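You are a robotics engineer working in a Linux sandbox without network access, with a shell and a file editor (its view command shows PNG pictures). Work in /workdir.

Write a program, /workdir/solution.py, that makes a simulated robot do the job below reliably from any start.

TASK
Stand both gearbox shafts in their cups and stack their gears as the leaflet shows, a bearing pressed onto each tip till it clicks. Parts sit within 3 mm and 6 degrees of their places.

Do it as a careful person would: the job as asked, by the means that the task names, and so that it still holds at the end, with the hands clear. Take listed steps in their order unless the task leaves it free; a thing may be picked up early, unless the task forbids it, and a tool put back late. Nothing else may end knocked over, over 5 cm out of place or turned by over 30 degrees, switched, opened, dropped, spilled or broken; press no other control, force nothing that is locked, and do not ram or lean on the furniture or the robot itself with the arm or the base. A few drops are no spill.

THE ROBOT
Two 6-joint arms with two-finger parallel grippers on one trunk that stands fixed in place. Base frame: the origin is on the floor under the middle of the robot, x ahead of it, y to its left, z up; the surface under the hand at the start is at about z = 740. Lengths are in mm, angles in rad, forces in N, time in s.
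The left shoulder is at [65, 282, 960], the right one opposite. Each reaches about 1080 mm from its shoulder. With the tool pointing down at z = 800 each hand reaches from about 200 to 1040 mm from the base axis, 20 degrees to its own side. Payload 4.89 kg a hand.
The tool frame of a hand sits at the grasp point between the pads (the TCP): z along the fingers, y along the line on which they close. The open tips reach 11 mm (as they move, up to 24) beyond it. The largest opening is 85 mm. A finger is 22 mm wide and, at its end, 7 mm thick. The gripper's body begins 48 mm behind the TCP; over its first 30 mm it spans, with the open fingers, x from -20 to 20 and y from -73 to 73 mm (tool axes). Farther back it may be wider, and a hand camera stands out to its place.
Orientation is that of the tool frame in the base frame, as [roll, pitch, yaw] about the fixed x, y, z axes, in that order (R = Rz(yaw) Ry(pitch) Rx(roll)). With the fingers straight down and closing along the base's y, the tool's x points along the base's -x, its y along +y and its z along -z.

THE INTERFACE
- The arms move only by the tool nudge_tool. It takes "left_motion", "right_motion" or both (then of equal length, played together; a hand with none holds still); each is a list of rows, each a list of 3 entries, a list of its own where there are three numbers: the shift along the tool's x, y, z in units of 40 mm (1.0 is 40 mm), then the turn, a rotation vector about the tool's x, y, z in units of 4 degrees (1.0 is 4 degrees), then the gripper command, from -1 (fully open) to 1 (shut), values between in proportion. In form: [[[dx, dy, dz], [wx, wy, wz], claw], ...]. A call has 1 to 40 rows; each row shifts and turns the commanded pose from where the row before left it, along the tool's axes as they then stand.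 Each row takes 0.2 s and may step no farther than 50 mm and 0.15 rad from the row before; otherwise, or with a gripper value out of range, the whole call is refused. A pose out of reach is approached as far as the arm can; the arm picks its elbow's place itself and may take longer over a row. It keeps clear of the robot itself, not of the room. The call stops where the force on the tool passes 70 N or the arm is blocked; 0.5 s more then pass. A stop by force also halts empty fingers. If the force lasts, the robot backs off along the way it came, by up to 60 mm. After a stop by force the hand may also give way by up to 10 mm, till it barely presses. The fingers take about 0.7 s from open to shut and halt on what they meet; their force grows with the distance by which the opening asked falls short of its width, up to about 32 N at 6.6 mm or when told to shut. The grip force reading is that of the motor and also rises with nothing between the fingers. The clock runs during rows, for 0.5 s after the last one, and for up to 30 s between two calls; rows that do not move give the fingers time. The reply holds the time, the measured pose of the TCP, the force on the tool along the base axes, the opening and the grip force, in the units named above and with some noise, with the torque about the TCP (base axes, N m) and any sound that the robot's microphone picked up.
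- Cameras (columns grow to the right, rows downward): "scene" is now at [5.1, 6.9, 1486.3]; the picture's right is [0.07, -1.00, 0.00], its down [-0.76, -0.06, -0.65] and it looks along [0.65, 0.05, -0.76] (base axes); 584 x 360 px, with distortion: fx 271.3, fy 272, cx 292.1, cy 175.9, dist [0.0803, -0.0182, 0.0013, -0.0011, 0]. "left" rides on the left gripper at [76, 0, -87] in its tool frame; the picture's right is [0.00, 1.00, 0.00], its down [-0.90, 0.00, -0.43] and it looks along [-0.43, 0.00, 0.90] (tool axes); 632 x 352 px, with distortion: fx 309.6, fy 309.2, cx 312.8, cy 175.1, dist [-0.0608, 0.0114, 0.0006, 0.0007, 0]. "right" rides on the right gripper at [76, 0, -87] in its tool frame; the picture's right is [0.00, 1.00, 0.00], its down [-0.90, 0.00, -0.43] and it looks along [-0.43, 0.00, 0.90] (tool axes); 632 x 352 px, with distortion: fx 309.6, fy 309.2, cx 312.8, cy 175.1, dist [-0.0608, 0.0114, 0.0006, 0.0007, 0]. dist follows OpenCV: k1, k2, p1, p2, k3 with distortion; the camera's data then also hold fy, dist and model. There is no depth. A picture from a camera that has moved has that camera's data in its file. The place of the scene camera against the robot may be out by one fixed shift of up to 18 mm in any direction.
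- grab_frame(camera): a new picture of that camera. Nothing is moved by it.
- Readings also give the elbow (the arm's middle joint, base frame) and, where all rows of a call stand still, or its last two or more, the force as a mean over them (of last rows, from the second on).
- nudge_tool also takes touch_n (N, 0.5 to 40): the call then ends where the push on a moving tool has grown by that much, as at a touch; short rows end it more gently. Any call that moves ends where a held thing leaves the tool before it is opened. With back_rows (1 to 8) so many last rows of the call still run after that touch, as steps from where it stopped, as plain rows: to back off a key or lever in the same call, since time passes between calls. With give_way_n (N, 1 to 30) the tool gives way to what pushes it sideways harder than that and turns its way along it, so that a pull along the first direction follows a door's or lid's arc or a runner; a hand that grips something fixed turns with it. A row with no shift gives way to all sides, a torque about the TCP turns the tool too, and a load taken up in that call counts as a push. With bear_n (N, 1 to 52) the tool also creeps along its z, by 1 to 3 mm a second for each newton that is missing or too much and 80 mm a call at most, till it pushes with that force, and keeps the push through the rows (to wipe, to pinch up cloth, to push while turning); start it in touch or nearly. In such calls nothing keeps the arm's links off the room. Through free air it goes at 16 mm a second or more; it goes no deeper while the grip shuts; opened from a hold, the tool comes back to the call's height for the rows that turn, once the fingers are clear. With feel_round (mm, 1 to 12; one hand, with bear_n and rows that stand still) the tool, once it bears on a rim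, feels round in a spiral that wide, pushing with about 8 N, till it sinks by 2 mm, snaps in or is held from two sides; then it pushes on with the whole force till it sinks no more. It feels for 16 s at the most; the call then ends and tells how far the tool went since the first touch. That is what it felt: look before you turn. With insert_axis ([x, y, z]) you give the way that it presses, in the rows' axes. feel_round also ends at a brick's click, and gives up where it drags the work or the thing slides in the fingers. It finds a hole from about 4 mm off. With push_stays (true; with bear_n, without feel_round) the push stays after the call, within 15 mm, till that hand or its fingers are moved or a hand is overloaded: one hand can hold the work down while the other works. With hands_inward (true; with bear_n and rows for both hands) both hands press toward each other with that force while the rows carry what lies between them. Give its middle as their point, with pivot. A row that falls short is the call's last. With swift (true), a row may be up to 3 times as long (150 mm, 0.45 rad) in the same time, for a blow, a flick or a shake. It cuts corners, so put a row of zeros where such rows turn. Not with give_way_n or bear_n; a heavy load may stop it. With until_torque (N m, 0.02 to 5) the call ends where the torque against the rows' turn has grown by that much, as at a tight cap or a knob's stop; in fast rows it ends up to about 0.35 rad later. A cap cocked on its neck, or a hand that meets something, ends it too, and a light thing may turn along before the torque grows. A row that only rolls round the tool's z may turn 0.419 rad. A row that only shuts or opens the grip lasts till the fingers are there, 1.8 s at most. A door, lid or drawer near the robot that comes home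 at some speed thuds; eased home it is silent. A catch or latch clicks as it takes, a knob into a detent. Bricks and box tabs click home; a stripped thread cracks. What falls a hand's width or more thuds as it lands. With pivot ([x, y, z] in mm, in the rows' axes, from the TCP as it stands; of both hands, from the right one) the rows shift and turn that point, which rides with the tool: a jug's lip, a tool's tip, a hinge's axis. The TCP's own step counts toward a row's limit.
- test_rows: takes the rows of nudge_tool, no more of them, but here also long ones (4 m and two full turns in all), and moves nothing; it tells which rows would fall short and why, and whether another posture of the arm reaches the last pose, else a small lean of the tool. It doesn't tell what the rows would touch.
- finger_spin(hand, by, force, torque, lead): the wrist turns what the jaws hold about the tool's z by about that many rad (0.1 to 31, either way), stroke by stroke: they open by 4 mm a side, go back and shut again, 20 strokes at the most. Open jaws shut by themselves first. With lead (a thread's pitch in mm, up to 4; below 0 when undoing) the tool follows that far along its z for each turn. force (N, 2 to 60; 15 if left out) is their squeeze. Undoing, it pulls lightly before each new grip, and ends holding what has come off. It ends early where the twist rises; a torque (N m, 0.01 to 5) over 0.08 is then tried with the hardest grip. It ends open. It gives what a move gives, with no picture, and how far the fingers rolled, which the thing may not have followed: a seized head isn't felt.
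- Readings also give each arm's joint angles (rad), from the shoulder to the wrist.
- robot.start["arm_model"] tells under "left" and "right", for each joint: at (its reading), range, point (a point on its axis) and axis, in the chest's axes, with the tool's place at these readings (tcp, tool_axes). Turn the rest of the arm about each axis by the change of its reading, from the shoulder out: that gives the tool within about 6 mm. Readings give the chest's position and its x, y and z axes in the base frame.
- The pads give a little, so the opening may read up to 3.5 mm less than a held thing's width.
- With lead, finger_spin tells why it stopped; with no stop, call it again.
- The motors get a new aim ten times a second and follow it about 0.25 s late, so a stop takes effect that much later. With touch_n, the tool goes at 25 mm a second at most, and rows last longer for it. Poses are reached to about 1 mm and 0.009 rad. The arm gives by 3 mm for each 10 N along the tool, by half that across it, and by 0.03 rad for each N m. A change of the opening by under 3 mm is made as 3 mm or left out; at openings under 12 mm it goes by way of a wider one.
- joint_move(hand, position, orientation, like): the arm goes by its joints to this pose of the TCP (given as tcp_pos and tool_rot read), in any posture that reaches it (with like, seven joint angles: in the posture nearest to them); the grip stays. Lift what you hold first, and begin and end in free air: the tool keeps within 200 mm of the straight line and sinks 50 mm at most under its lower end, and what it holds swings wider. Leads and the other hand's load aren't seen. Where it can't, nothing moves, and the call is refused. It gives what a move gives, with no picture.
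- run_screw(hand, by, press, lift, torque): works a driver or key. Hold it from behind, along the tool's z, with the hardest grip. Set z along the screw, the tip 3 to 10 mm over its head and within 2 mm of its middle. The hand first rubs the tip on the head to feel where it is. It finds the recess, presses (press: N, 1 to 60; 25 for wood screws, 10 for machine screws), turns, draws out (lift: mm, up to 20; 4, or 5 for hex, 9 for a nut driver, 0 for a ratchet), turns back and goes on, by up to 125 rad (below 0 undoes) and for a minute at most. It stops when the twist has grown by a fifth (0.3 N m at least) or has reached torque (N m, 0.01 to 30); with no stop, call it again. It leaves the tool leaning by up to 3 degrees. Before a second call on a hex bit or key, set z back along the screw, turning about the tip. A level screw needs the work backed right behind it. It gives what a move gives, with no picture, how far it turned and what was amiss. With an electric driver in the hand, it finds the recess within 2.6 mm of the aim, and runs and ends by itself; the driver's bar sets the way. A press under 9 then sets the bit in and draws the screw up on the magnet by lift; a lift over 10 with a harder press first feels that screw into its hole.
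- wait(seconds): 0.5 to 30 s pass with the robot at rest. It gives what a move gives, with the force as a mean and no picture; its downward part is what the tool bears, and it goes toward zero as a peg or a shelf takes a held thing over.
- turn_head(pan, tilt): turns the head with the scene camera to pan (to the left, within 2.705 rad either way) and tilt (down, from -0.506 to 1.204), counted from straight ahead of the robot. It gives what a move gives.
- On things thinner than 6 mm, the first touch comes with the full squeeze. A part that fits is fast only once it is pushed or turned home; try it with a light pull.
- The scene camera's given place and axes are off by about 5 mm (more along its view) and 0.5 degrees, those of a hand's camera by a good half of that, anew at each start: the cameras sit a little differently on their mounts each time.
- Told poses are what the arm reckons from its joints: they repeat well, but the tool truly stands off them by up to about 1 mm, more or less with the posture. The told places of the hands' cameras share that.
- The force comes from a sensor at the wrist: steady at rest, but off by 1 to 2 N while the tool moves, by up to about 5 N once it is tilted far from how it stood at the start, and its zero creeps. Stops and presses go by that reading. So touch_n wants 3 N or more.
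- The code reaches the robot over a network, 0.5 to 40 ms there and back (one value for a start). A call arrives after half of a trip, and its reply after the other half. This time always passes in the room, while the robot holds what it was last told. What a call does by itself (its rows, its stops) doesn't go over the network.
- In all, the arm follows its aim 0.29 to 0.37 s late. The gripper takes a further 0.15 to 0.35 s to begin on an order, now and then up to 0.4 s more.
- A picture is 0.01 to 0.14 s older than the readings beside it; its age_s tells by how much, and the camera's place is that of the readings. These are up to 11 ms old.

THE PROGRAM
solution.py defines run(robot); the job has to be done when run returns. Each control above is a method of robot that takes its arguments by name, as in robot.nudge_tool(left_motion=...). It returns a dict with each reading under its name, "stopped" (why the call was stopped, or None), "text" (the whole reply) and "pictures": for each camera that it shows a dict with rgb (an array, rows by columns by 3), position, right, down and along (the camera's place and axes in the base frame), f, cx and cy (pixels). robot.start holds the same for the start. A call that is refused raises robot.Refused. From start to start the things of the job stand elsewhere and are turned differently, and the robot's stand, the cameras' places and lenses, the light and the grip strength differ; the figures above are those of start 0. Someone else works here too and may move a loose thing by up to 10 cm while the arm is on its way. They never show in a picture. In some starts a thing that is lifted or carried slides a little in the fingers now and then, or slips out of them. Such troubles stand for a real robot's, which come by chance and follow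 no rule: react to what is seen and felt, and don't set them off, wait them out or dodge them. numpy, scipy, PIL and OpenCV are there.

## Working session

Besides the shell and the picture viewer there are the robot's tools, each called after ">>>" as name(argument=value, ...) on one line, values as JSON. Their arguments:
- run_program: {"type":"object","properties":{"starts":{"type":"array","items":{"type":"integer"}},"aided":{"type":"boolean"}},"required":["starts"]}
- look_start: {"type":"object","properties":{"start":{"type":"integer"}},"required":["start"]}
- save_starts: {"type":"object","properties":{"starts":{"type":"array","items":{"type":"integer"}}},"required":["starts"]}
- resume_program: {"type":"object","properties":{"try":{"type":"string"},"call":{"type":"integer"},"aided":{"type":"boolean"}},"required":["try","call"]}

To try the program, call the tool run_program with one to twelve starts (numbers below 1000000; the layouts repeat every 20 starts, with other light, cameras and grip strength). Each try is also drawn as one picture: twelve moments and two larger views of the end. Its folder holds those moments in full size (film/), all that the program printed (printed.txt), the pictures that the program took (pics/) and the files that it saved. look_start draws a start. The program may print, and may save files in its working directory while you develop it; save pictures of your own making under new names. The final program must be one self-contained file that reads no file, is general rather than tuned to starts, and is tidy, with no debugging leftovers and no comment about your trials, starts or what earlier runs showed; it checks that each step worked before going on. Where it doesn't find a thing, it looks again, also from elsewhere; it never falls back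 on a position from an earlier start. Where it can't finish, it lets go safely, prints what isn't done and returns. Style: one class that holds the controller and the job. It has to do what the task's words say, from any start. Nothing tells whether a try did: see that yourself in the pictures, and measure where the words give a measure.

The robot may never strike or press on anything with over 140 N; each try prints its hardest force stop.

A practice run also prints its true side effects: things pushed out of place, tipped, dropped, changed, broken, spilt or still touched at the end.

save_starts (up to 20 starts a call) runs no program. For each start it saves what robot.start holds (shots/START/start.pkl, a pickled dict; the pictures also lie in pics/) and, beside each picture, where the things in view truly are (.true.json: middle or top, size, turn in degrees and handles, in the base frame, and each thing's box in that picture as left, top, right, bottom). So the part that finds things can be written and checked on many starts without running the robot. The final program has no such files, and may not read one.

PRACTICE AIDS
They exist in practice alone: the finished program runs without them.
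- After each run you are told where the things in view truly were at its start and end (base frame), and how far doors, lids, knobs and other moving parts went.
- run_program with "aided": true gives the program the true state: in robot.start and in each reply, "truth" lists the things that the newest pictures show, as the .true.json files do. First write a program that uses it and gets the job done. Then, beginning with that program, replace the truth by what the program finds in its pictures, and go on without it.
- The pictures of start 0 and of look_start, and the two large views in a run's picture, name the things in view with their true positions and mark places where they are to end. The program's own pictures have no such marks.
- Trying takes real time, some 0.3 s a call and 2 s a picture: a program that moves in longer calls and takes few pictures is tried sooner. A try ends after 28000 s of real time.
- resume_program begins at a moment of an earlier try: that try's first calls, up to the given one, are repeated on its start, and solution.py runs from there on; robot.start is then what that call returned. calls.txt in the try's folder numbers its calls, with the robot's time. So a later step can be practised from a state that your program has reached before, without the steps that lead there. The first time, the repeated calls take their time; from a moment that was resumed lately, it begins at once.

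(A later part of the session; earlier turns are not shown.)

```bash
cd /workdir; cat p1.py
```

```text
"""Stand the two gearbox shafts in their cups, stack their parts and press the bearings on.

Things are found by fitting the edges of their known shapes to the hand cameras' pictures, and
every step is checked by the grip's width, by touch or by sound. Lengths are in mm, angles in
degrees and forces in N. A pose is a 4 x 4 matrix.
"""
import itertools
from collections import namedtuple
from functools import lru_cache
from types import SimpleNamespace

import cv2
import numpy as np
from numpy.linalg import inv, norm
from scipy.optimize import least_squares
from scipy.spatial.transform import Rotation

# ---------------------------------------------------------------------------------- the kit

# A part's z runs up its axis from its lower face. Its steps are the cylinders that it is made
# of: (radius, from z, to z, teeth). Panels are level rectangles: (x from, x to, half width, z).
Kind = namedtuple('Kind', 'name colour width height bore steps keyed panels pieces',
                  defaults=(None, 0, 0, 0, (), False, (), ()))


def ring(name, colour, width, height, bore=18, marks=()):
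    return Kind(name, colour, width, height, bore, ((width / 2, 0, height, 0),) + marks)


def gear(name, colour, width, bore=18, keyed=True, neck=()):
    steps = ((width / 2, 0, 12, round(width / 1.7) - 2),) + neck
    return Kind(name, colour, width, steps[-1][2], bore, steps, keyed)


def shaft(name, journal, shoulder, thickness):
    return Kind(name, 'grey', 16, 118, 0, ((journal / 2, 0, 30, 0), (shoulder / 2, 30, 30 + thickness, 0),
                                           (8, 30 + thickness, 103, 0), (6, 103, 118, 0)))


NECK = ((13, 12, 17, 0), (16, 17, 20, 0))
PINION_SHAFT = shaft('pinion shaft', 16, 24, 13)
FLANGED_SHAFT = shaft('flanged shaft', 20, 30, 3)
SPLINE_RADIUS = 8.4
WASHER = ring('thrust washer', 'bronze', 28, 2)
COLLAR = ring('collar', 'grey', 24, 8)
BUSH = ring('bush', 'bronze', 22.2, 12)
BEARING = ring('bearing', 'red', 31.8, 10, 12.1, marks=((8.9, 9.8, 10.2, 0), (13.6, 9.8, 10.2, 0)))
DRILLED = gear('drilled gear', 'grey', 44, keyed=False)
LARGE_DRILLED = gear('large drilled gear', 'grey', 61, bore=23, keyed=False)
BLUE_NECKED = gear('blue necked gear', 'blue', 38.5, neck=NECK)
STEEL_NECKED = gear('steel necked gear', 'grey', 42, neck=NECK)
SMALL = gear('small gear', 'grey', 32)
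PLAIN = gear('plain gear', 'blue', 47)
LARGE_PLAIN = gear('large plain gear', 'grey', 52)
SHAFTS = (PINION_SHAFT, FLANGED_SHAFT)

# The stand's origin lies between the mouths of its cups; the board's origin is at that height too.
BLUE, YELLOW = 0, 1
CUPS = ((0, 55, 0), (0, -55, 0))
CUP_WALL = ((19, -31, -1, 0),)
STAND = Kind('stand', width=200, panels=((-55, 55, 100, -32.8), (-51.6, -40.2, 35.3, -31.8)),
             pieces=((Kind('blue cup', bore=17.2, steps=CUP_WALL), CUPS[BLUE]),
                     (Kind('yellow cup', bore=20.2, steps=CUP_WALL), CUPS[YELLOW])))
TABLE, BOARD_TOP, PLATE, RIM = -53, -44, -32, -23
CUP_FLOOR, SHOULDER, TIP = -30, 73, 88

# The table, the board, its two rims and the leaflet behind it: (middle of the top, half length, half width).
FURNITURE = (((0, 0, TABLE), 2000, 2000), ((27, 0, BOARD_TOP), 152, 390), ((27, 384, RIM), 152, 6),
             ((27, -384, RIM), 152, 6), ((295, 0, 200), 100, 320))

LEAFLET = ([(PINION_SHAFT, BLUE), (FLANGED_SHAFT, YELLOW)]
           + [(kind, BLUE) for kind in (WASHER, DRILLED, WASHER, BLUE_NECKED, COLLAR, SMALL, WASHER)]
           + [(kind, YELLOW) for kind in (BUSH, LARGE_DRILLED, WASHER, STEEL_NECKED, COLLAR, PLAIN,
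                                          LARGE_PLAIN, WASHER)]
           + [(BEARING, BLUE), (BEARING, YELLOW)])
RINGS = tuple(dict.fromkeys(kind for kind, _ in LEAFLET if kind not in SHAFTS))

# ---------------------------------------------------------------------------------- geometry

LEVEL = np.eye(3)
UP = LEVEL[2]
DOWN = np.diag([-1.0, 1.0, -1.0])
SIDES = {'left': 1, 'right': -1}
WIDE_OPEN = 85
WRIST = -241 * UP       # in the tool frame
ARM_RANGE = 870         # of the wrist, from the axis of the arm's first joint
STEEPEST = 56           # the most that the tool may lean while it feeds a part in


def turn(x=0, y=0, z=0):
    return cv2.Rodrigues(np.radians([float(x), float(y), float(z)]))[0]


def pose(place=(0, 0, 0), axes=LEVEL):
    matrix = np.eye(4)
    matrix[:3, :3], matrix[:3, 3] = axes, place
    return matrix


def apply(matrix, points):
    return np.asarray(points) @ matrix[:3, :3].T + matrix[:3, 3]


def unit(vectors):
    return vectors / (norm(vectors, axis=-1, keepdims=True) + 1e-12)


def azimuth(vector):
    return np.degrees(np.arctan2(vector[1], vector[0]))


def lean(axis):
    """The rotation vector that tips the vertical onto an axis."""
    return turn(z=azimuth(axis))[:, 1] * np.degrees(np.arccos(np.clip(axis[2], -1, 1)))


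def heading(axes):
    """The turn about the vertical that remains once the lean is taken out."""
    return azimuth(turn(*-lean(axes[:, 2])) @ axes[:, 0])


def pointing(yaw, pitch=0):
    """The tool's axes, turned from straight down. A positive pitch points the fingers backward."""
    return turn(z=yaw) @ turn(y=pitch) @ DOWN


def lattice(spans, step):
    ranges = [np.linspace(-span, span, 2 * int(np.ceil(span / step)) + 1) for span in spans]
    return np.stack(np.meshgrid(*ranges, indexing='ij'), -1).reshape(-1, len(spans))


def circle(radii, angles, z=0):
    return np.c_[radii * np.cos(angles), radii * np.sin(angles), z + 0 * angles]


def middle(thing):
    return apply(thing.pose, [0, 0, thing.kind.height / 2])


def reach(width):
    """How far the fingertips stand out beyond the TCP at an opening."""
    return np.sqrt(57.15 ** 2 - (width / 2 - 5.5) ** 2) - 32.85


def hand_for(place):
    return 'left' if place[1] >= 0 else 'right'


def finger_boxes(width):
    """Pads, their backings, knuckles and links, each as two opposite corners in the tool frame."""
    tip, pad = reach(width), width / 2
    one = np.array([((-11, pad, tip - 38), (11, pad + 7.5, tip)),
                    ((-7, pad + 5, tip - 45), (7, pad + 13.5, tip - 4)),
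                    ((-14, pad + 1, tip - 70), (14, pad + 20, tip - 37)),
                    ((-16, pad + 1, -78), (16, min(pad + 48, 73), tip - 47))])
    return np.vstack([one, one * [1, -1, 1]])


def teeth_of(kind):
    return kind.steps[0][3] if kind.steps else 0


def tooth_radius(radius, teeth, angles):
    if not teeth:
        return radius
    return radius - np.interp(abs((angles * teeth / (2 * np.pi) + 0.5) % 1 - 0.5), (0.1, 0.38), (0, 3.7))


@lru_cache(None)
def rims(kind):
    """Points along the sharp edges of a shape, with their tangents."""
    circles = {(radius - bevel, round(z, 1), teeth) for radius, low, high, teeth in kind.steps
               for bevel in [0 if teeth else 0.2] for z in (low + bevel, high - bevel)}
    if kind.bore:
        circles |= {(kind.bore / 2, z, 0) for z in (kind.steps[0][1], kind.steps[-1][2])}
    points, tangents = [], []
    for radius, z, teeth in sorted(circles):
        angles = np.linspace(0, 2 * np.pi, 6 * teeth or int(5 * radius), endpoint=False)
        here, ahead = (circle(tooth_radius(radius, teeth, a), a, z) for a in (angles, angles + 1e-4))
        points.append(here)
        tangents.append(ahead - here)
    for near, far, half, z in kind.panels:
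        corners = np.array([(near, -half, z), (far, -half, z), (far, half, z), (near, half, z)])
        for start, end in zip(corners, np.roll(corners, 1, 0)):
            points.append(np.linspace(start, end, int(norm(end - start) / 2) + 3)[1:-1])
            tangents.append(np.tile(end - start, (len(points[-1]), 1)))
    return np.vstack(points), unit(np.vstack(tangents))


def outline(kind, eye):
    """The edge points and tangents of a shape that can be seen from a place in its own frame."""
    points, tangents = rims(kind)
    aside = np.hypot(*eye[:2])
    for radius, low, high, teeth in kind.steps:
        if kind.bore and not teeth and aside > radius + 0.3 * abs(eye[2] - low):
            heights = np.arange(low + 1, high - 0.5, 1.3 * norm(eye - low * UP) / aside)
            for angle in np.arctan2(eye[1], eye[0]) + np.array([1, -1]) * np.arccos(radius / aside):
                points = np.vstack([points, circle(radius, angle + 0 * heights, heights)])
                tangents = np.vstack([tangents, np.tile(UP, (len(heights), 1))])
    x, y, z = (points[:, None] + unit(eye - points)[:, None] * np.geomspace(0.7, 40, 24)[:, None]).T
    radii, angles = np.hypot(x, y), np.arctan2(y, x)
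    shown = np.ones(len(points), bool)
    for radius, low, high, teeth in kind.steps:
        within = (radii < tooth_radius(radius, teeth, angles) - 0.1) & (radii > kind.bore / 2 - 0.25)
        shown &= ~(within & (z > low + 0.2) & (z < high - 0.2)).any(0)
    points, tangents = points[shown], tangents[shown]
    for piece, offset in kind.pieces:
        more, along = outline(piece, eye - offset)
        points, tangents = np.vstack([points, more + offset]), np.vstack([tangents, along])
    return points, tangents


# ---------------------------------------------------------------------------------- pictures

def tint_of(rgb):
    return np.diff(np.log(cv2.GaussianBlur(rgb.astype(np.float32), (0, 0), 1.2) + 10))


def steel_tint(view, stand):
    """The tint that steel has for a camera: a little warmer than the stand's plate."""
    plate = sample(view.rgb, project(view, apply(stand, level_grid(PLATE * UP, (25, 20), 1))))
    return np.median(tint_of(plate), (0, 1)) - np.float32([0.05, 0.033])


def steeliness(rgb, steel):
    """Bare steel mirrors the light but keeps its tint, so its outline is clearest in this."""
    return np.exp(-(norm(tint_of(rgb) - steel, axis=2) / 0.07) ** 2)


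def gradients(rgb):
    smooth = cv2.GaussianBlur(np.log(rgb.astype(np.float32) + 40), (0, 0), 1.2)
    dx, dy = cv2.Scharr(smooth, -1, 1, 0) / 32, cv2.Scharr(smooth, -1, 0, 1) / 32
    return [np.einsum('ijk,ijk->ij', a, b) for a, b in ((dx, dx), (dy, dy), (dx, dy))]


def grain_of(rgb, free):
    xx, yy, _ = gradients(rgb)
    return np.median((xx + yy)[::4, ::4][free[::4, ::4] >= free[::4, ::4].max()])


def edge_field(rgb, free, grain):
    """For each pixel: the edge's direction as a doubled angle, its strength, and whether it counts."""
    xx, yy, xy = gradients(rgb)
    scale = free / (xx + yy + 6 * grain + 4e-5)
    return np.dstack([(xx - yy) * scale, 2 * xy * scale, np.sqrt(xx + yy), free]).astype(np.float32)


def make_view(picture, camera, steel=0, hidden=()):
    """A picture without distortion, at twice its size, less the hulls of the hidden point sets."""
    lens = np.array([[picture['f'], 0, picture['cx']],
                     [0, picture.get('fy', picture['f']), picture['cy']], [0, 0, 1]])
    rows, columns = picture['rgb'].shape[:2]
    view = SimpleNamespace(camera=camera, lens=np.diag([2, 2, 1]) @ lens, steel=steel)
    maps = cv2.initUndistortRectifyMap(lens, np.array(picture.get('dist', np.zeros(5)), float), None,
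                                       view.lens, (2 * columns, 2 * rows), cv2.CV_32FC1)
    view.rgb = cv2.remap(np.ascontiguousarray(picture['rgb']), *maps, cv2.INTER_CUBIC,
                         borderMode=cv2.BORDER_REPLICATE)
    view.free = uncovered(view, hidden)
    view.grain = grain_of(view.rgb[:rows], view.free[:rows])
    return view


def close_up(view, place, radius):
    """The part of a view around a place, with its edges."""
    pixels, size = project(view, place + radius * lattice((1, 1, 1), 1)), np.array(view.free.shape[::-1])
    left, top = np.clip(pixels.min(0), 0, size - 8).astype(int)
    right, bottom = np.clip(pixels.max(0), (left + 8, top + 8), size).astype(int)
    rgb, free = view.rgb[top:bottom, left:right], view.free[top:bottom, left:right]
    return SimpleNamespace(camera=view.camera, lens=view.lens - np.outer((left, top, 0), UP),
                           field=edge_field(rgb, free, view.grain), tint=steeliness(rgb, view.steel))


def uncovered(view, point_sets, margin=1):
    free = np.ones(view.rgb.shape[:2], np.uint8)
    for points in point_sets:
        ahead = points[apply(inv(view.camera), points)[:, 2] > 10]
        if len(ahead):
            hull = cv2.convexHull(project(view, ahead).astype(np.int32))
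            cv2.fillConvexPoly(free, hull, 0)
            cv2.polylines(free, [hull], True, 0, margin)
    return free


def hulls(things, widest=np.inf):
    """A convex set of points for each step of each thing."""
    angles = np.linspace(0, 2 * np.pi, 16)
    return [apply(thing.pose, np.vstack([circle(min(radius, widest / 2), angles, z) for z in (low, high)]))
            for thing in things for radius, low, high, _ in thing.kind.steps]


def without(view, things):
    """The view with known things blanked out."""
    return SimpleNamespace(**{**vars(view), 'free': view.free * uncovered(view, hulls(things), 10)})


def project(view, points):
    scaled = (points - view.camera[:3, 3]) @ (view.camera[:3, :3] @ view.lens.T)
    return scaled[..., :2] / np.maximum(scaled[..., 2:], 1)


def shifted_pixels(view, points, shifts):
    """The points' pixels, in a row for each shift."""
    optics = view.camera[:3, :3] @ view.lens.T
    u, v, depth = cv2.split(np.float32((points - view.camera[:3, 3]) @ optics) + np.float32(shifts @ optics)[:, None])
    return cv2.merge([u / depth, v / depth])


def sample(image, pixels):
    return cv2.remap(image, np.ascontiguousarray(pixels, np.float32), None, cv2.INTER_LINEAR)


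def shows(view, place, radius=12):
    around = place + circle(radius, np.arange(6.0))
    return sample(view.free, project(view, around)[None]).all()


def nearest_views(views, place):
    return sorted((view for view in views if shows(view, place)),
                  key=lambda view: norm(view.camera[:3, 3] - place))[:3]


def sight_line(view, place):
    """The way from a place to the camera, scaled to rise by 1."""
    line = view.camera[:3, 3] - place
    return line / line[2]


def level_grid(centre, spans, step):
    """Points of a level plane as an image whose rows run along x and whose columns run along y."""
    x, y = (np.arange(-span, span, step) for span in spans)
    return centre + np.stack(np.broadcast_arrays(x[:, None], y, 0), -1)


def peaks(response, size, least):
    found = np.argwhere((response == cv2.dilate(response, np.ones((size, size)))) & (response > least))
    return sorted(map(tuple, found), key=lambda index: -response[index])


def colour_name(rgb):
    red, green, blue = np.log(np.asarray(rgb, float) + 10)
    if red - green > 0.2 and red - green > 1.5 * (green - blue):
        return 'red'
    if red - blue > 0.32:
        return 'bronze'
    return 'blue' if blue - red > 0.28 else 'grey'


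def colour_along(view, points):
    return colour_name(np.median(sample(view.rgb, project(view, points)[None])[0], 0))


def ring_colours(view, place):
    """The colours that a ring may have which shows near a place."""
    angles = np.linspace(0, 6.1, 36)
    return {colour_along(view, place + circle(radius, angles)) for radius in (3, 8, 10, 12)}
< truncated lines 356-438 >
...dge points, their pixels, and their normals, plain and as doubled angles."""
    points, tangents = outline(kind, apply(inv(where), view.camera[:3, 3]))
    pixels = project(view, apply(where, points))
    du, dv = unit(project(view, apply(where, points + 0.1 * tangents)) - pixels).T
    return points, pixels, np.c_[-dv, du], np.c_[dv * dv - du * du, -2 * du * dv]


def search(views, kind, guesses, shifts):
    """The guessed poses, best match first, each at the shift and tooth position that suit it."""
    teeth = teeth_of(kind)
    fields = [np.dstack([view.field[..., :2] * view.field[..., 2:3] ** 0.25, view.field[..., 3]]) for view in views]
    matches = []
    for guess, spin in itertools.product(guesses, np.arange(4) * 90 / teeth if teeth else [0]):
        where = guess @ pose(axes=turn(z=spin))
        agreement = counted = total = 0
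        for view, field in zip(views, fields):
            points, _, _, doubled = seen_edges(view, kind, where)
            found = sample(field, shifted_pixels(view, apply(where, points), shifts))
            agreement += found[..., 0] @ doubled[:, 0] + found[..., 1] @ doubled[:, 1]
            counted += found[..., 2].sum(1)
            total += len(points)
        scores = agreement / np.maximum(counted, 0.5 * total)
        matches.append((scores.max(), pose(shifts[scores.argmax()]) @ where))
    return [where for _, where in sorted(matches, key=lambda match: -match[0])]


def trace(view, kind, where, span):
    """For each edge point: its normal, where along that the picture has an edge, and how surely."""
    points, pixels, normals, doubled = seen_edges(view, kind, where)
    steps = np.linspace(-span, span, 41)
    found = sample(view.field, pixels[:, None] + steps[:, None] * normals[:, None])
    strength = cv2.blur(found[..., 2], (3, 1))
    crest = np.pad((strength[:, 1:-1] > strength[:, :-2]) & (strength[:, 1:-1] >= strength[:, 2:]),
                   ((0, 0), (1, 1)))
    sureness = crest * np.maximum(np.einsum('nmk,nk->nm', found[..., :2], doubled), 0) ** 2
    pick = (sureness * np.sqrt(strength) * np.exp(-(steps / span) ** 2)).argmax(1)
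    return SimpleNamespace(view=view, points=points, normals=normals, counted=found[:, 20, 3],
                           target=(pixels * normals).sum(1) + steps[pick],
                           sureness=sureness[np.arange(len(pick)), pick])


def score_of(kind, traces, matched):
    """The share of the edges that match. A ring's bore and its outside must each match all round."""
    points, normals, counted = map(np.concatenate, zip(*((t.points, t.normals, t.counted) for t in traces)))
    if not kind.bore:
        return matched.sum() / max(counted.sum(), 0.4 * len(counted))
    inner = norm(points[:, :2], axis=1) < kind.bore / 2 + 0.1
    shares = [2 * np.linalg.eigvalsh(normals.T * matched * part @ normals)[0] / max(counted @ part, 0.4 * part.sum(), 1)
              for part in (inner, ~inner)]
    return np.sqrt(abs(np.prod(shares))) / (0.6 if teeth_of(kind) else 1)


def refine(views, kind, guess, play, axes=LEVEL):
    """Pull a pose onto the pictures' edges. The play limits its shifts and turns along the axes."""
    free = np.flatnonzero(play)
    stiffness = np.array(play, float)[free] ** -2
    change = np.zeros(6)

    def moved(by):
        return pose(guess[:3, 3] + axes @ by[:3], turn(*axes @ by[3:]) @ guess[:3, :3])

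    def misses(by):
        return np.concatenate([(project(t.view, apply(moved(by), t.points)) * t.normals).sum(1) - t.target
                               for t in traces])

    for span in (5, 4, 3, 2.5):
        traces = [trace(view, kind, moved(change), span) for view in views]
        sureness = np.concatenate([t.sureness for t in traces])
        before = after = misses(change)
        slopes = np.stack([(misses(change + 0.01 * np.eye(6)[i]) - before) / 0.01 for i in free], 1)
        for scale in (span / 2, span / 3, span / 4):
            weighted = slopes.T * sureness / (10 + 10 * (after / scale) ** 2)
            step = -np.linalg.solve(weighted @ slopes + np.diag(stiffness),
                                    weighted @ before + stiffness * change[free])
            after = before + slopes @ step
        change[free] += step
    matched = sureness * np.exp(-(after / 1.5) ** 2)
    return SimpleNamespace(kind=kind, pose=moved(change), score=score_of(kind, traces, matched))


def best_of(things):
    return max(things, key=lambda thing: thing.score, default=None)


def fit(views, kind, guesses, shifts, play, axes=LEVEL):
    """Search, then refine the best few matches and keep the one that ends up best."""
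    radius = max(kind.width, kind.height) / 2 + abs(shifts[:, :2]).max() + 10
    views = [close_up(view, apply(guesses[0], kind.height / 2 * UP), radius) for view in views]
    matches = search(views, kind, guesses, shifts)[:min(len(guesses), 4)]
    thing = best_of(refine(views, kind, where, play, axes) for where in matches)
    return refine(views, kind, thing.pose, play, axes) if len(guesses) > 1 else thing


def clearance(kind, where, floors):
    """How far a ring is above the floors that lie well under it."""
    beside, above = gaps(apply(where, np.vstack([rims(kind)[0][::3], kind.height / 2 * UP])), floors)
    return above[beside < -6].min()


def attitudes(kind, tilts):
    """The ways in which a ring can lie at the given tilts."""
    faces = (LEVEL, turn(x=180)) if kind.steps[1:] == NECK else (LEVEL,)
    return [turn(*axis) @ face for face in faces for tilt in tilts
            for axis in circle(tilt, np.arange(0, 6.2 if tilt < 90 else 3.1, 0.25 / np.sin(np.radians(tilt + 2))))]


def fit_ring(views, kind, spot, floors, tilts=(0,)):
    """Fit a ring at one of some tilts to a spot, which is its upper face if it is a bore, else its middle."""
    line, guesses = sight_line(spot.view, spot.place), []
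    for axes in attitudes(kind, tilts):
        where = pose(spot.place, axes) @ pose(-kind.height / 2 * (1 + spot.bore * np.sign(axes[2, 2])) * UP)
        for _ in range(2):
            where = pose(-clearance(kind, where, floors) * line) @ where
        guesses.append(where)
    span, play = 3 if spot.bore else 7.5, 20 * any(tilts)
    shifts = (lattice((span, span, 4.5), 1.5) + 4.5 * UP) @ np.array([LEVEL[0], LEVEL[1], 1.6 * line])
    thing = fit(views, kind, guesses, shifts, (5, 5, 5, play, play, 5))
    gap = clearance(kind, thing.pose, floors)
    thing.score *= (gap > -4) * (0.9 if gap > 4 and kind is not WASHER else 1)
    return thing


def refit_ring(views, thing):
    """Fit a ring near its known pose. It is taken as level unless it clearly leans."""
    kind, centre, tipped = thing.kind, pose(middle(thing)), lean(thing.pose[:3, 2] * np.sign(thing.pose[2, 2]))
    level, *guesses = (centre @ pose(axes=turn(*tip)) @ inv(centre) @ thing.pose
                       for tip in (-tipped, *lattice((10, 10, 0), 10)))
    shifts = lattice((4.5, 4.5, 4.5), 1.5)
    flat = fit(views, kind, [level], shifts, (5, 5, 5, 0, 0, 5))
    leaning = fit(views, kind, guesses, shifts, (5, 5, 5, 20, 20, 5))
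    return leaning if leaning.score > 1.25 * flat.score else flat


def tint_misses(views, kind, where):
    """Residuals whose squares sum to one less the correlation of a shaft's outline with the tint."""
    along, aside = (lattice((70, 19), 1.5) + [kind.height / 2, 0]).T
    spine = where[:3, 3] + along[:, None] * where[:3, 2]
    stress = np.where(abs(along - 37) < 9, 2.5, 1)      # here the two shafts differ most
    misses = []
    for view in views:
        sight = view.camera[:3, 3] - spine
        sideways = np.cross(sight[0], where[:3, 2])
        pixels = project(view, spine + aside[:, None] * unit(sideways))[None]
        weights = stress * sample(view.field, pixels)[0, :, 3] + 1e-6
        cover = shaft_cover(kind, along, aside, abs(sight @ where[:3, 2]) / norm(sideways))
        model, found = (unit(weights * (values - np.average(values, weights=weights)))
                        for values in (cover, sample(view.tint, pixels)[0]))
        misses.append(model - found)
    return np.concatenate(misses) / np.sqrt(2 * len(views))


def fit_shaft(views, kind, where, stiffness=1e3):
    """Fit a lying shaft across by its tint and lengthwise by its shoulders. Stiffness holds its height and slope."""
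    def moved(by):
        centre, across = apply(where, kind.height / 2 * UP), unit(np.cross(UP, where[:3, 2]))
        return pose(centre + by[:3], turn(*by[3] * across + by[4] * UP)) @ pose(-centre) @ where

    near = [close_up(view, apply(where, kind.height / 2 * UP), 85) for view in views]
    damping = np.diag([1e-4, 1e-4, stiffness, stiffness, 1e-4])
    for _ in range(15):
        misses = tint_misses(near, kind, where)
        slopes = np.stack([2 * (tint_misses(near, kind, moved(by)) - misses) for by in np.eye(5) / 2], 1)
        where = moved(-np.linalg.solve(slopes.T @ slopes + damping, slopes.T @ misses))
    thing = fit(views, kind, [where], lattice((4,), 1) * where[:3, 2], (0, 0, 3, 0, 0, 0), where[:3, :3])
    thing.score += 0.4 - misses @ misses
    return thing


def fit_stand(view, guess):
    """Fit the stand in one view from a rough guess, allowing for a camera that is a little off."""
    guesses = [guess @ pose(axes=turn(z=skew)) for skew in range(-6, 7, 2)]
    shifts = lattice((9, 9, 4.5), 1.5) @ np.array([LEVEL[0], LEVEL[1], 3 * sight_line(view, guess[:3, 3])])
    return fit([view], STAND, guesses, shifts, (9, 9, 9, 1, 1, 3))


# ---------------------------------------------------------------------------------- grasping

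def block(where, half_x, half_y, radius):
    """An upright obstacle with rounded corners whose top is at a pose."""
    return np.r_[where[:3, 3], where[:2, 0], half_x, half_y, radius]


def blocks_of(thing):
    """Upright obstacles that cover a thing."""
    upright = abs(thing.pose[2, 2])
    blocks = []
    for radius, low, high, _ in thing.kind.steps:
        for z in [high] if upright > 0.99 else np.linspace(low, high, int((high - low) / 8) + 2):
            top = apply(thing.pose, z * UP) + radius * np.sqrt(max(1 - upright ** 2, 0)) * UP
            blocks.append(block(pose(top), 0, 0, radius))
    return blocks


def gaps(points, blocks):
    """How far each point is beside each obstacle, and how far above it."""
    x, y, top, cos, sin, half_x, half_y, radius = blocks.T
    dx, dy = points[:, :1] - x, points[:, 1:2] - y
    along, aside = abs(dx * cos + dy * sin) - half_x, abs(dy * cos - dx * sin) - half_y
    beside = np.hypot(np.maximum(along, 0), np.maximum(aside, 0)) + np.minimum(np.maximum(along, aside), 0)
    return beside - radius, points[:, 2:] - top


@lru_cache(None)
def hand_points(*widths):
    """Points that fill the hand, with its wrist and its camera, at the given openings."""
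    body = np.array([((-20, -45, -78), (20, 45, -48)), ((-42, -45, -190), (42, 45, -76)),
                     ((-60, -60, -300), (60, 60, -190)), ((40, -28, -130), (108, 28, -72))])
    points = []
    for box in np.vstack([body] + [finger_boxes(width) for width in widths]):
        counts = np.ceil(abs(box[1] - box[0]) / ((4, 4, 10) if box[1, 2] > 0 else (11, 11, 30))) + 1
        points += itertools.product(*map(np.linspace, box[0], box[1], counts.astype(int)))
    return np.array(points)


def shaft_grasps(thing):
    """Ways to take a shaft, as (cost, tool pose, opening): aslant to stand it, or from above to lay it better."""
    yaw = azimuth(thing.pose[:3, 2])
    for slide, rise, spare in itertools.product((0, -6, 6, 12), np.arange(0, 5, 0.7), (20, 9)):
        cost, point = abs(slide) / 3 + rise + (spare < 20), apply(thing.pose, (64 + slide) * UP)
        if abs(yaw) < 135:
            yield cost, pose(point, pointing(yaw, 47)) @ pose((3 + rise, 0, -16.5 - rise)), thing.kind.width + spare
        yield cost + 30, pose(point + (18 + rise) * UP, pointing((yaw + 90) % 180 - 90)), thing.kind.width + spare


def ring_grasps(thing):
    """Ways to take a ring. Those at a steep pitch to its axis serve to turn it over."""
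    kind, point = thing.kind, apply(thing.pose, thing.kind.steps[0][2] / 2 * UP)
    for spin, pitch in itertools.product(range(0, 360, 15), (0, -15, 15, -30, 30, -45, -90, 90, -120)):
        axes = turn(*lean(thing.pose[:3, 2])) @ pointing(spin, pitch)
        yaw, slant = abs(heading(axes @ DOWN)), norm(lean(-axes[:, 2]))
        if yaw < 125 and slant < 62:
            awkward = yaw / 90 + abs(pitch) / 3 + max(slant - 33, 0) / 2 + 10 * abs(axes[2, 1])
            for slide, depth, spare in itertools.product((0, -2, 2, -4.5, 4.5), (4.2, 3.2, 2.2, 1.2, 0.2), (9, 6)):
                yield (awkward + abs(slide) + 1.5 * (4.2 - depth) + 4 * (spare < 9),
                       pose(point, axes) @ pose((slide, 0, depth - reach(kind.width))), kind.width + spare)


def plan_grasp(thing, blocks, pivots, failed):
    """The hand and the grasp that best keep clear of the obstacles, avoiding the tool poses that have failed."""
    blocks = blocks[gaps(middle(thing)[None], blocks)[0][0] < 250]
    choices = shaft_grasps(thing) if thing.kind in SHAFTS else ring_grasps(thing)
    best = SimpleNamespace(cost=np.inf)
    for cost, tool, opening in sorted(choices, key=lambda choice: choice[0]):
        stretch, hand = min((norm(apply(tool, WRIST)[:2] - pivots[hand]), hand) for hand in SIDES)
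        cost += max(stretch - ARM_RANGE, 0)
        cost += sum(6 for old in failed if norm(old[:3, 3] - tool[:3, 3]) < 12 and abs(old[:3, 1] @ tool[:3, 1]) > 0.9)
        if cost < best.cost:
            beside, above = gaps(apply(tool, hand_points(opening, thing.kind.width)), blocks)
            room = np.maximum(beside, 2 * above).min()
            cost += 5 * max(3.4 - room, 0) + 20 * max(-room, 0)
            if cost < best.cost:
                best = SimpleNamespace(cost=cost, hand=hand, tool=tool, opening=opening, room=room)
    return best


def centred(thing, tool):
    """A thing's pose in the tool frame once the closing fingers have squared it between them."""
    centre = apply(inv(tool), middle(thing)) * (1, 0, 1)
    axis = unit(thing.pose[:3, 2] @ tool[:3, :3] * (1, 0, 1))
    return pose(centre - thing.kind.height / 2 * axis, np.c_[np.cross(LEVEL[1], axis), LEVEL[1], axis])


def pitch_of(load):
    """The tool's pitch at which it holds a load upright."""
    return -lean(DOWN @ load.pose[:3, 2])[1]


def held_over(load, place, yaw):
    """The tool pose that holds a load upright with the middle of its lower face at a place."""
    return pose(place, pointing(yaw, pitch_of(load))) @ pose(-load.pose[:3, 3])


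def laid_at(load, place):
    """The tool pose that lays a load down: a ring upright if that can be done, else pointing outward."""
    pitch = pitch_of(load)
    quarter = 90 * np.sign(pitch) * (load.kind in SHAFTS or abs(pitch) > STEEPEST)
    return pose(place, pointing(-quarter * SIDES[load.hand], pitch - quarter)) @ pose(-middle(load))
```

```bash
cd /workdir; sed -n 354,440p p1.py
```

```text
    angles = np.linspace(0, 6.1, 36)
    return {colour_along(view, place + circle(radius, angles)) for radius in (3, 8, 10, 12)}


def looks_right(views, thing):
    """Whether the face that a ring turns to a camera has the colour of its kind."""
    kind, angles = thing.kind, np.linspace(0, 6.1, 36)
    radius = 11 if kind is BEARING else kind.bore / 2 + 1.2
    faces = (np.clip(apply(inv(thing.pose), view.camera[:3, 3])[2], 0.5, kind.height - 0.5) for view in views)
    return any(colour_along(view, apply(thing.pose, circle(radius, angles, z))) == kind.colour
               for view, z in zip(views, faces))


def cup_pairs(view, height):
    """Poses that the stand may have, judged by a blue and a yellow patch the right way apart."""
    grid = level_grid(np.array([650, 0, height - 10]), (450, 600), 3)
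    red, green, blue = np.log(sample(view.rgb, project(view, grid)).astype(np.float32) + 20).transpose(2, 0, 1)
    blues, yellows = ([(patch[index], grid[index]) for index in peaks(patch, 9, 0.05)[:15]]
                      for tint in (np.maximum(blue - red, 0), np.maximum(np.minimum(red, green) - blue, 0))
                      for patch in [cv2.GaussianBlur(tint, (0, 0), 4) - cv2.GaussianBlur(tint, (0, 0), 10)])
    pairs = [(a * b, left, right) for (a, left), (b, right) in itertools.product(blues, yellows)
             if abs(norm(left - right) - 110) < 15]
    return [pose((left + right) / 2 + 10 * UP, np.c_[np.cross(unit(left - right), UP), unit(left - right), UP])
            for _, left, right in sorted(pairs, key=lambda pair: -pair[0])[:3]]


def plan_view(view, height, step):
    """The view laid onto a level plane under the camera: its points, their colours, which count."""
    grid = level_grid(np.r_[view.camera[:2, 3] + 110 * view.camera[:2, 2], height], (190, 230), step)
    pixels = project(view, grid)
    return grid, sample(view.rgb, pixels), cv2.erode(sample(view.free, pixels), np.ones((3, 3)))


def ring_spots(view, height):
    """Places where the view shows a circle of about a bore's size, or else a knot of edges."""
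    grid, rgb, free = plan_view(view, height, 0.7)
    field = edge_field(rgb, free, grain_of(rgb, free))
    offsets = 0.7 * (np.arange(-21, 22) + 1j * np.arange(-21, 22)[:, None])
    bores = 0
    for radius in (9, 11.5):
        band = np.exp(-(abs(offsets) - radius) ** 2)
        kernel = band * np.exp(2j * np.angle(offsets)) / band.sum()
        bores = np.maximum(bores, cv2.filter2D(field[..., 0], -1, kernel.real)
                           + cv2.filter2D(field[..., 1], -1, kernel.imag))
    edges = field[..., :2] * field[..., 2:3] ** 0.5
    knots = cv2.GaussianBlur(norm(edges, axis=2), (0, 0), 12) - norm(cv2.GaussianBlur(edges, (0, 0), 12), axis=2)
    return [SimpleNamespace(view=view, place=grid[index].copy(), strength=response[index], bore=response is bores)
            for response, least in ((bores, 0.45), (knots, 0.1)) for index in peaks(response, 21, least)]


def shaft_cover(kind, along, aside, slant=0):
    """How far a shaft, seen at a slant along its axis, covers places in the plane through that axis.

    Its smooth lengths look thinner than they are, since their flanks mirror the ground.
    """
    cover = 0
    for (radius, low, high, _), shown in zip(kind.steps, (0.85, 1 if kind is PINION_SHAFT else 0.85, 1.05, 0.85)):
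        bulge = slant * np.sqrt(np.maximum(radius ** 2 - aside ** 2, 0))
        depth = np.minimum(shown * radius - abs(aside), (high - low) / 2 + bulge - abs(along - (low + high) / 2))
        cover = np.maximum(cover, 0.5 + 0.5 * np.tanh(depth))
    return cover


def shaft_spots(view, height, kind=PINION_SHAFT):
    """Poses at which the view's tint resembles a lying shaft, as (likeness, pose)."""
    grid, rgb, free = plan_view(view, height, 1.0)
    centre, tint = grid.mean((0, 1)), steeliness(rgb, view.steel) * free
    along, aside, _ = level_grid(np.array([kind.height / 2, 0, 0]), (70, 20), 2).transpose(2, 0, 1)
    template = shaft_cover(kind, along, aside).astype(np.float32)
    spots = []
    for direction in range(0, 360, 6):
        places = centre + level_grid(np.zeros(3), (240, 240), 2) @ turn(z=direction).T
        turned = sample(tint, (places - grid[0, 0])[..., 1::-1])
        contrast = cv2.matchTemplate(turned, template, cv2.TM_CCOEFF) / (template.var() * template.size)
        likeness = cv2.matchTemplate(turned, template, cv2.TM_CCOEFF_NORMED) * (contrast > 0.25)
        for row, column in peaks(likeness, 15, 0.5):
            where = pose(places[row + 35, column + 10], turn(z=direction) @ turn(y=92))
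            spots.append((likeness[row, column], where @ pose(-kind.height / 2 * UP)))
    return spots


# ---------------------------------------------------------------------------------- fitting

def seen_edges(view, kind, where):
    """A shape's visible edge points, their pixels, and their normals, plain and as doubled angles."""
    points, tangents = outline(kind, apply(inv(where), view.camera[:3, 3]))
    pixels = project(view, apply(where, points))
```

```bash
cd /workdir; sed -n 1,300p p2.py
```

```text
# ---------------------------------------------------------------------------------- the job

# Rows and columns of the places from which the hands search the table, in the board's frame.
SWEEPS = (((-225, -65, 95), (120, 360)), ((-290, -145, 15, 160), (20, 240, 480)))
TILTS = ((0,), (0, 12, 24, 36, 48), (62, 76, 90))
SURE, LIKELY = 0.36, 0.19       # scores of a ring's fit


class GearboxJob:
    """The two arms' controller and the assembly that they carry out."""

    def __init__(self, robot):
        self.robot = robot
        self.reply = robot.start
        self.offset = {hand: np.zeros(3) for hand in SIDES}
        self.aim = {hand: self.tool(hand) for hand in SIDES}
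        self.opening = {hand: WIDE_OPEN for hand in SIDES}
        self.mount = {hand: pose((76, 0, -87), turn(z=90) @ turn(x=-25.5)) for hand in SIDES}
        self.steel = {hand: 0 for hand in SIDES}
        self.pivots = {hand: np.array(robot.start['arm_model'][hand]['point'][0][:2]) for hand in SIDES}
        self.stand = self.board = pose((0, 0, 740 - TABLE))
        self.fixtures = []      # obstacles that belong to the table and the board
        self.loose = []         # parts seen lying about
        self.built = []         # parts in place, with their poses in the stand's frame
        self.failed = []        # tool poses at which a grasp came to nothing
        self.load = None        # the part in a hand, with its pose in the tool frame
        self.clicked = False    # whether the part being fitted has been heard to click

    # ------------------------------------------------------------------------------ moving

    def tool(self, hand):
        axes = Rotation.from_euler('xyz', self.reply[hand + '_tool_rot']).as_matrix()
        return pose(self.reply[hand + '_tcp_pos'] + self.offset[hand], axes)

    def width(self, hand):
        return self.reply[hand + '_grip_width']

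    def height(self, over_cups):
        return self.stand[2, 3] + over_cups

    def play(self, hand, steps, **options):
        """Play steps, each a pose relative to the one before. Tells whether none was stopped."""
        claw = 1 - 2 * self.opening[hand] / WIDE_OPEN
        rows = [[(step[:3, 3] / 40).tolist(),
                 (np.degrees(Rotation.from_matrix(step[:3, :3]).as_rotvec()) / 4).tolist(), claw] for step in steps]
        for first in range(0, len(rows), 40):
            self.reply = self.robot.nudge_tool(**{hand + '_motion': rows[first:first + 40]}, **options)
            self.clicked |= any(word in str(self.reply.get('heard')) for word in ('snap', 'click'))
            if self.reply['stopped']:
                return False
        return True

    def note_aim(self, hand, goal):
        """Rows go on from the commanded pose, which is within the motors' resolution of the tool."""
        tool = self.tool(hand)
        twist = np.degrees(Rotation.from_matrix(goal[:3, :3] @ tool[:3, :3].T).as_rotvec())
        self.aim[hand] = pose(tool[:3, 3] + np.clip(goal[:3, 3] - tool[:3, 3], -0.55, 0.55),
                              turn(*np.clip(twist, -0.3, 0.3)) @ tool[:3, :3])

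    def move(self, hand, goal, step=40, **options):
        """Go straight to a pose. Tells whether the hand got there."""
        start, end = (np.r_[where[:3, 3], lean(-where[:3, 2]), heading(where[:3, :3] @ DOWN)]
                      for where in (self.aim[hand], goal))
        way = end - start
        count = int(max(norm(way[:3]) / step, (norm(way[3:6]) + abs(way[6])) / 7)) + 1
        path = [pose(at[:3], turn(*at[3:6]) @ pointing(at[6])) for at in np.linspace(start, end, count + 1)]
        unhindered = self.play(hand, [inv(a) @ b for a, b in zip(path, path[1:] + path[-1:])], **options)
        self.note_aim(hand, goal)
        return unhindered and norm(apply(self.tool(hand), -60 * UP) - apply(goal, -60 * UP)) < 4

    def shift(self, hand, by, step=40, **options):
        return self.move(hand, pose(by) @ self.aim[hand], step, **options)

    def feel(self, hand, goal, force=4):
        """Go gently toward a pose till something stays in the way. Gives the distance that is left."""
        left = np.inf
        for _ in range(4):
            arrived = self.move(hand, goal, 3, touch_n=force)
            left, before = norm(self.tool(hand)[:3, 3] - goal[:3, 3]), left
            if arrived or before - left < 0.7 or not self.keeps_load():
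                break
        return left

    def grip(self, hand, opening):
        self.opening[hand] = min(opening, WIDE_OPEN)
        self.play(hand, [np.eye(4)])

    def clear_height(self):
        """The TCP's height at which the hand and its load pass over the standing shafts."""
        askew = self.load and max(self.load.pose[2, 2], self.aim[self.load.hand][2, 2]) > -0.93
        return self.height(TIP + (95 if askew else 38))

    def rise(self, hand):
        for _ in range(2):
            missing = self.clear_height() - self.aim[hand][2, 3]
            if missing > (16 if self.opening[hand] == WIDE_OPEN else 3):
                self.shift(hand, missing * UP, 25)

    def park(self, hand):
        home = pose((450, 500 * SIDES[hand], self.height(230)), DOWN)
        if norm(self.aim[hand] - home) > 10:
            self.rise(hand)
            self.move(hand, home)

    def travel(self, hand, goal, opening=0):
        """Go up, across and down to a pose, with the other arm out of the way."""
        self.park('left' if hand == 'right' else 'right')
        self.rise(hand)
        self.opening[hand] = opening
        drop = self.clear_height() - goal[2, 3]
        if drop < (16 if opening == WIDE_OPEN else 3):
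            return self.keeps_load() and self.move(hand, goal)
        return self.keeps_load() and self.move(hand, pose(drop * UP) @ goal) and self.move(hand, goal, 25)

    def keeps_load(self):
        """False once the part that was picked up is no longer between the fingers."""
        return self.load is None or abs(self.width(self.load.hand) - self.load.kind.width) < 2

    # ------------------------------------------------------------------------------ looking

    def look(self, hand):
        picture = self.robot.grab_frame(camera=hand)['pictures'][hand]
        tool = self.tool(hand)
        fingers = [apply(tool, list(itertools.product(*box.T))) for box in finger_boxes(self.width(hand))]
        return make_view(picture, tool @ self.mount[hand], self.steel[hand], fingers)

    def look_from(self, hand, place, yaw=0, extra=0):
        outward = place[:2] - self.pivots[hand]
        place = self.pivots[hand] + unit(outward) * min(norm(outward), ARM_RANGE)
        self.travel(hand, pose((*place, self.clear_height() + extra), pointing(yaw)), 0 if self.load else WIDE_OPEN)
        return self.look(hand)

    def overviews(self):
        """Wide pictures: the head's first, then the hands' from all over the table."""
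        for hand in SIDES:
            self.park(hand)
        picture = self.robot.grab_frame(camera='scene')['pictures']['scene']
        yield make_view(picture, pose(picture['position'], np.c_[picture['right'], picture['down'], picture['along']]))
        for y, x in itertools.product((0, 300, -300), (650, 450, 800)):
            yield self.look_from(hand_for((x, y)), (x, y), extra=120)

    def find_stand(self, hand):
        for overview in self.overviews():
            for guess in cup_pairs(overview, self.height(0)):
                view = self.look_from(hand, guess[:3, 3])
                stand = best_of(fit_stand(view, where) for where in cup_pairs(view, self.height(0)))
                if stand and stand.score > 0.3:
                    self.stand = pose((*stand.pose[:2, 3], self.height(0)), turn(z=heading(stand.pose[:3, :3])))
                    return
        raise RuntimeError('the gear stand was not found')

    def calibrate(self, hand):
        """Find how the hand's camera sits by viewing the stand from all sides. Gives the stand's pose."""
        marks = np.array([(x, y, z) for x, z in ((-55, PLATE), (0, 0), (55, PLATE)) for y in (-70, 70)])
        sightings = []
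        for x, y, yaw in ((0, 60, 0), (0, 0, 60), (0, 0, 125), (0, -60, 0), (0, 0, -125), (0, 0, -60), (40, 0, 0)):
            view = self.look_from(hand, self.stand[:2, 3] + (x, y), yaw, extra=-44 if yaw else -14)
            stand = best_of(fit_stand(view, where) for where in [self.stand] + cup_pairs(view, self.height(0))[:1])
            if stand.score > 0.3:
                sightings.append((view, self.tool(hand), project(view, apply(stand.pose, marks))))
                self.steel[hand] = steel_tint(view, stand.pose)
        if len(sightings) < 5:
            raise RuntimeError('the %s camera did not show the stand clearly' % hand)

        def adjusted(by):
            return (self.mount[hand] @ pose(by[:3], turn(*by[3:6])),
                    self.stand @ pose((*by[6:8], 0), turn(z=by[8])))

        def misses(by):
            mount, where = adjusted(by)
            return np.ravel([project(SimpleNamespace(camera=tool @ mount, lens=view.lens), apply(where, marks)) - pixels
                             for view, tool, pixels in sightings])

        mount, where = adjusted(least_squares(misses, np.zeros(9), loss='soft_l1').x)
        mouth = apply(where, CUPS[BLUE if hand == 'left' else YELLOW])
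        felt = self.touch(hand, mouth + 20 * UP, 40, 26)
        if felt is None:
            raise RuntimeError('no cup was felt where it was seen')
        self.mount[hand] = pose((mouth[2] - felt) * UP) @ mount
        return pose((felt - mouth[2]) * UP) @ where

    def set_up(self):
        """Find the stand, make both hands agree on where it is, and take stock of the parts."""
        self.find_stand('left')
        self.stand = self.calibrate('left')
        self.offset['right'] = self.stand[:3, 3] - self.calibrate('right')[:3, 3]
        self.aim['right'] = pose(self.offset['right']) @ self.aim['right']
        self.board = self.stand
        self.fixtures = [block(self.board @ pose(top), half_x, half_y, 0) for top, half_x, half_y in FURNITURE]
        self.survey(*SWEEPS[0])
        for thing in self.loose:
            if thing.kind is WASHER:
                self.fixtures.append(block(pose(middle(thing)), 0, 0, 10))
            elif thing.kind in SHAFTS:
                self.fixtures += [block(pose(apply(thing.pose, z * UP) + 3 * UP), 0, 0, 14) for z in (16, 111)]

    def survey(self, rows, columns):
        """Take stock of the loose parts afresh."""
        views = []
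        for hand in ('right', 'left'):
            for number, y in enumerate(columns):
                views += [self.look_from(hand, apply(self.board, (x, SIDES[hand] * y, 0)))
                          for x in rows[::(-1) ** number]]
        self.loose = []
        self.notice(views, TILTS, LIKELY)

    def placed(self):
        return [SimpleNamespace(kind=part.kind, pose=self.stand @ part.pose) for part in self.built]

    def unexplained(self, spot):
        """Whether no known thing accounts for a spot. A bore may show on top of another part's rim."""
        cups = [SimpleNamespace(kind=kind, pose=self.stand @ pose(at)) for kind, at in STAND.pieces]
        free = uncovered(spot.view, hulls(cups + self.placed()) + hulls(self.loose, 24 if spot.bore else np.inf))
        return sample(free, project(spot.view, spot.place)[None, None])[0, 0] > 0.5

    def on_leaflet(self, place):
        x, y, _ = apply(inv(self.board), place)
        return x > 188 and abs(y) < x + 120

    def missing(self, kinds):
        to_do = [kind for kind, _ in LEAFLET[len(self.built):]]
        return [kind for kind in kinds if to_do.count(kind) > sum(thing.kind is kind for thing in self.loose)]

    def notice(self, views, tilt_sets=TILTS[:2], least=SURE):
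        """Add the parts that the views show to the loose ones, the plainest first."""
        if self.missing(SHAFTS):
            self.notice_shafts(views)
        spots = sorted((spot for view in views for spot in ring_spots(view, self.height(BOARD_TOP + 8))
                        if not self.on_leaflet(spot.place)), key=lambda spot: -spot.strength)
        doubtful = []
        for tilts in tilt_sets:
            tried = []
            for spot in spots:
                if (self.missing(RINGS) and spot.bore == (0 in tilts) and self.unexplained(spot)
                        and all(norm(spot.place - old) > 6 for old in tried)):
                    tried.append(spot.place)
                    doubtful += self.adopt(self.recognise(views, spot, tilts), SURE if spot.bore else np.inf)
            if any(tilts):
                doubtful = self.adopt(doubtful, (SURE + least) / 2)
        self.adopt(doubtful, least)

    def recognise(self, views, spot, tilts):
        """The rings that may explain a spot."""
        views = [spot.view] + [view for view in nearest_views(views, spot.place) if view is not spot.view][:2]
        colours, blocks = ring_colours(spot.view, spot.place), self.obstacles()
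        fits = [fit_ring(views, kind, spot, blocks, tilts)
                for kind in (self.missing(RINGS) if any(tilts) else RINGS) if kind.colour in colours]
        return [thing for thing in fits if looks_right(views, thing)]

    def adopt(self, fits, least):
        """Add those fits to the loose parts that are good enough and have a place of their own. Gives the rest."""
        rest = []
        for thing in sorted(fits, key=lambda thing: -thing.score):
            wanted = self.missing([thing.kind]) or thing.kind in RINGS and thing.score > SURE
            if wanted and thing.score > least and all(norm(middle(thing) - middle(old)) > 12 for old in self.loose):
                self.loose.append(thing)
            else:
                rest.append(thing)
        return rest

    def notice_shafts(self, views):
        spots = [spot for view in views for spot in shaft_spots(view, self.height(BOARD_TOP + 12))]
        fits = []
        for _, where in sorted(spots, key=lambda spot: -spot[0]):
            centre = apply(where, PINION_SHAFT.height / 2 * UP)
            near = nearest_views(views, centre)
            if near and len(fits) < 30 and sum(norm(centre - middle(old)) < 30 for old in fits) < 6:
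                fits += [fit_shaft(near, kind, where, 1e-3) for kind in SHAFTS]
        self.adopt(fits, 0.15)

    def choose(self, kind, cup):
        """Of the loose parts of a kind, one on the cup's side, and of those the most hemmed in."""
        def order(thing):
            room = min((norm(middle(other) - middle(thing)) - other.kind.width / 2
                        for other in self.loose if other is not thing), default=0)
            return apply(inv(self.stand), middle(thing)) @ CUPS[cup] < 0, room

        return min((thing for thing in self.loose if thing.kind is kind), key=order, default=None)

    def forget(self, thing):
        self.loose = [other for other in self.loose if other is not thing]

    def look_about(self, place):
        """Two views of a place, side by side."""
        hand = hand_for(place)
        return [self.look_from(hand, place + (25, aside * SIDES[hand], 0), extra=-14) for aside in (-50, 50)]

    def inspect_ring(self, thing):
        views = self.look_about(middle(thing))
        seen = refit_ring([without(view, self.placed()) for view in views], thing)
        return seen if seen.score > max(LIKELY, 0.6 * thing.score) and looks_right(views, seen) else None, views

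    def inspect_shaft(self, thing):
        """View a lying shaft twice from right above and once from the side."""
        hand, yaw = hand_for(middle(thing)), azimuth(thing.pose[:3, 2])
        yaw -= 180 * np.sign(yaw) * (abs(yaw) > 135)
        views = [self.look_from(hand, middle(thing) + turn(z=yaw) @ aside, yaw, -14)
                 for aside in ((25, 70 * np.sign(yaw), 0), (50, 0, 0), (0, 0, 0))]
        seen = fit_shaft(views, thing.kind, thing.pose, 1e-3)
        return seen if seen.score > 0.25 else None, views
```

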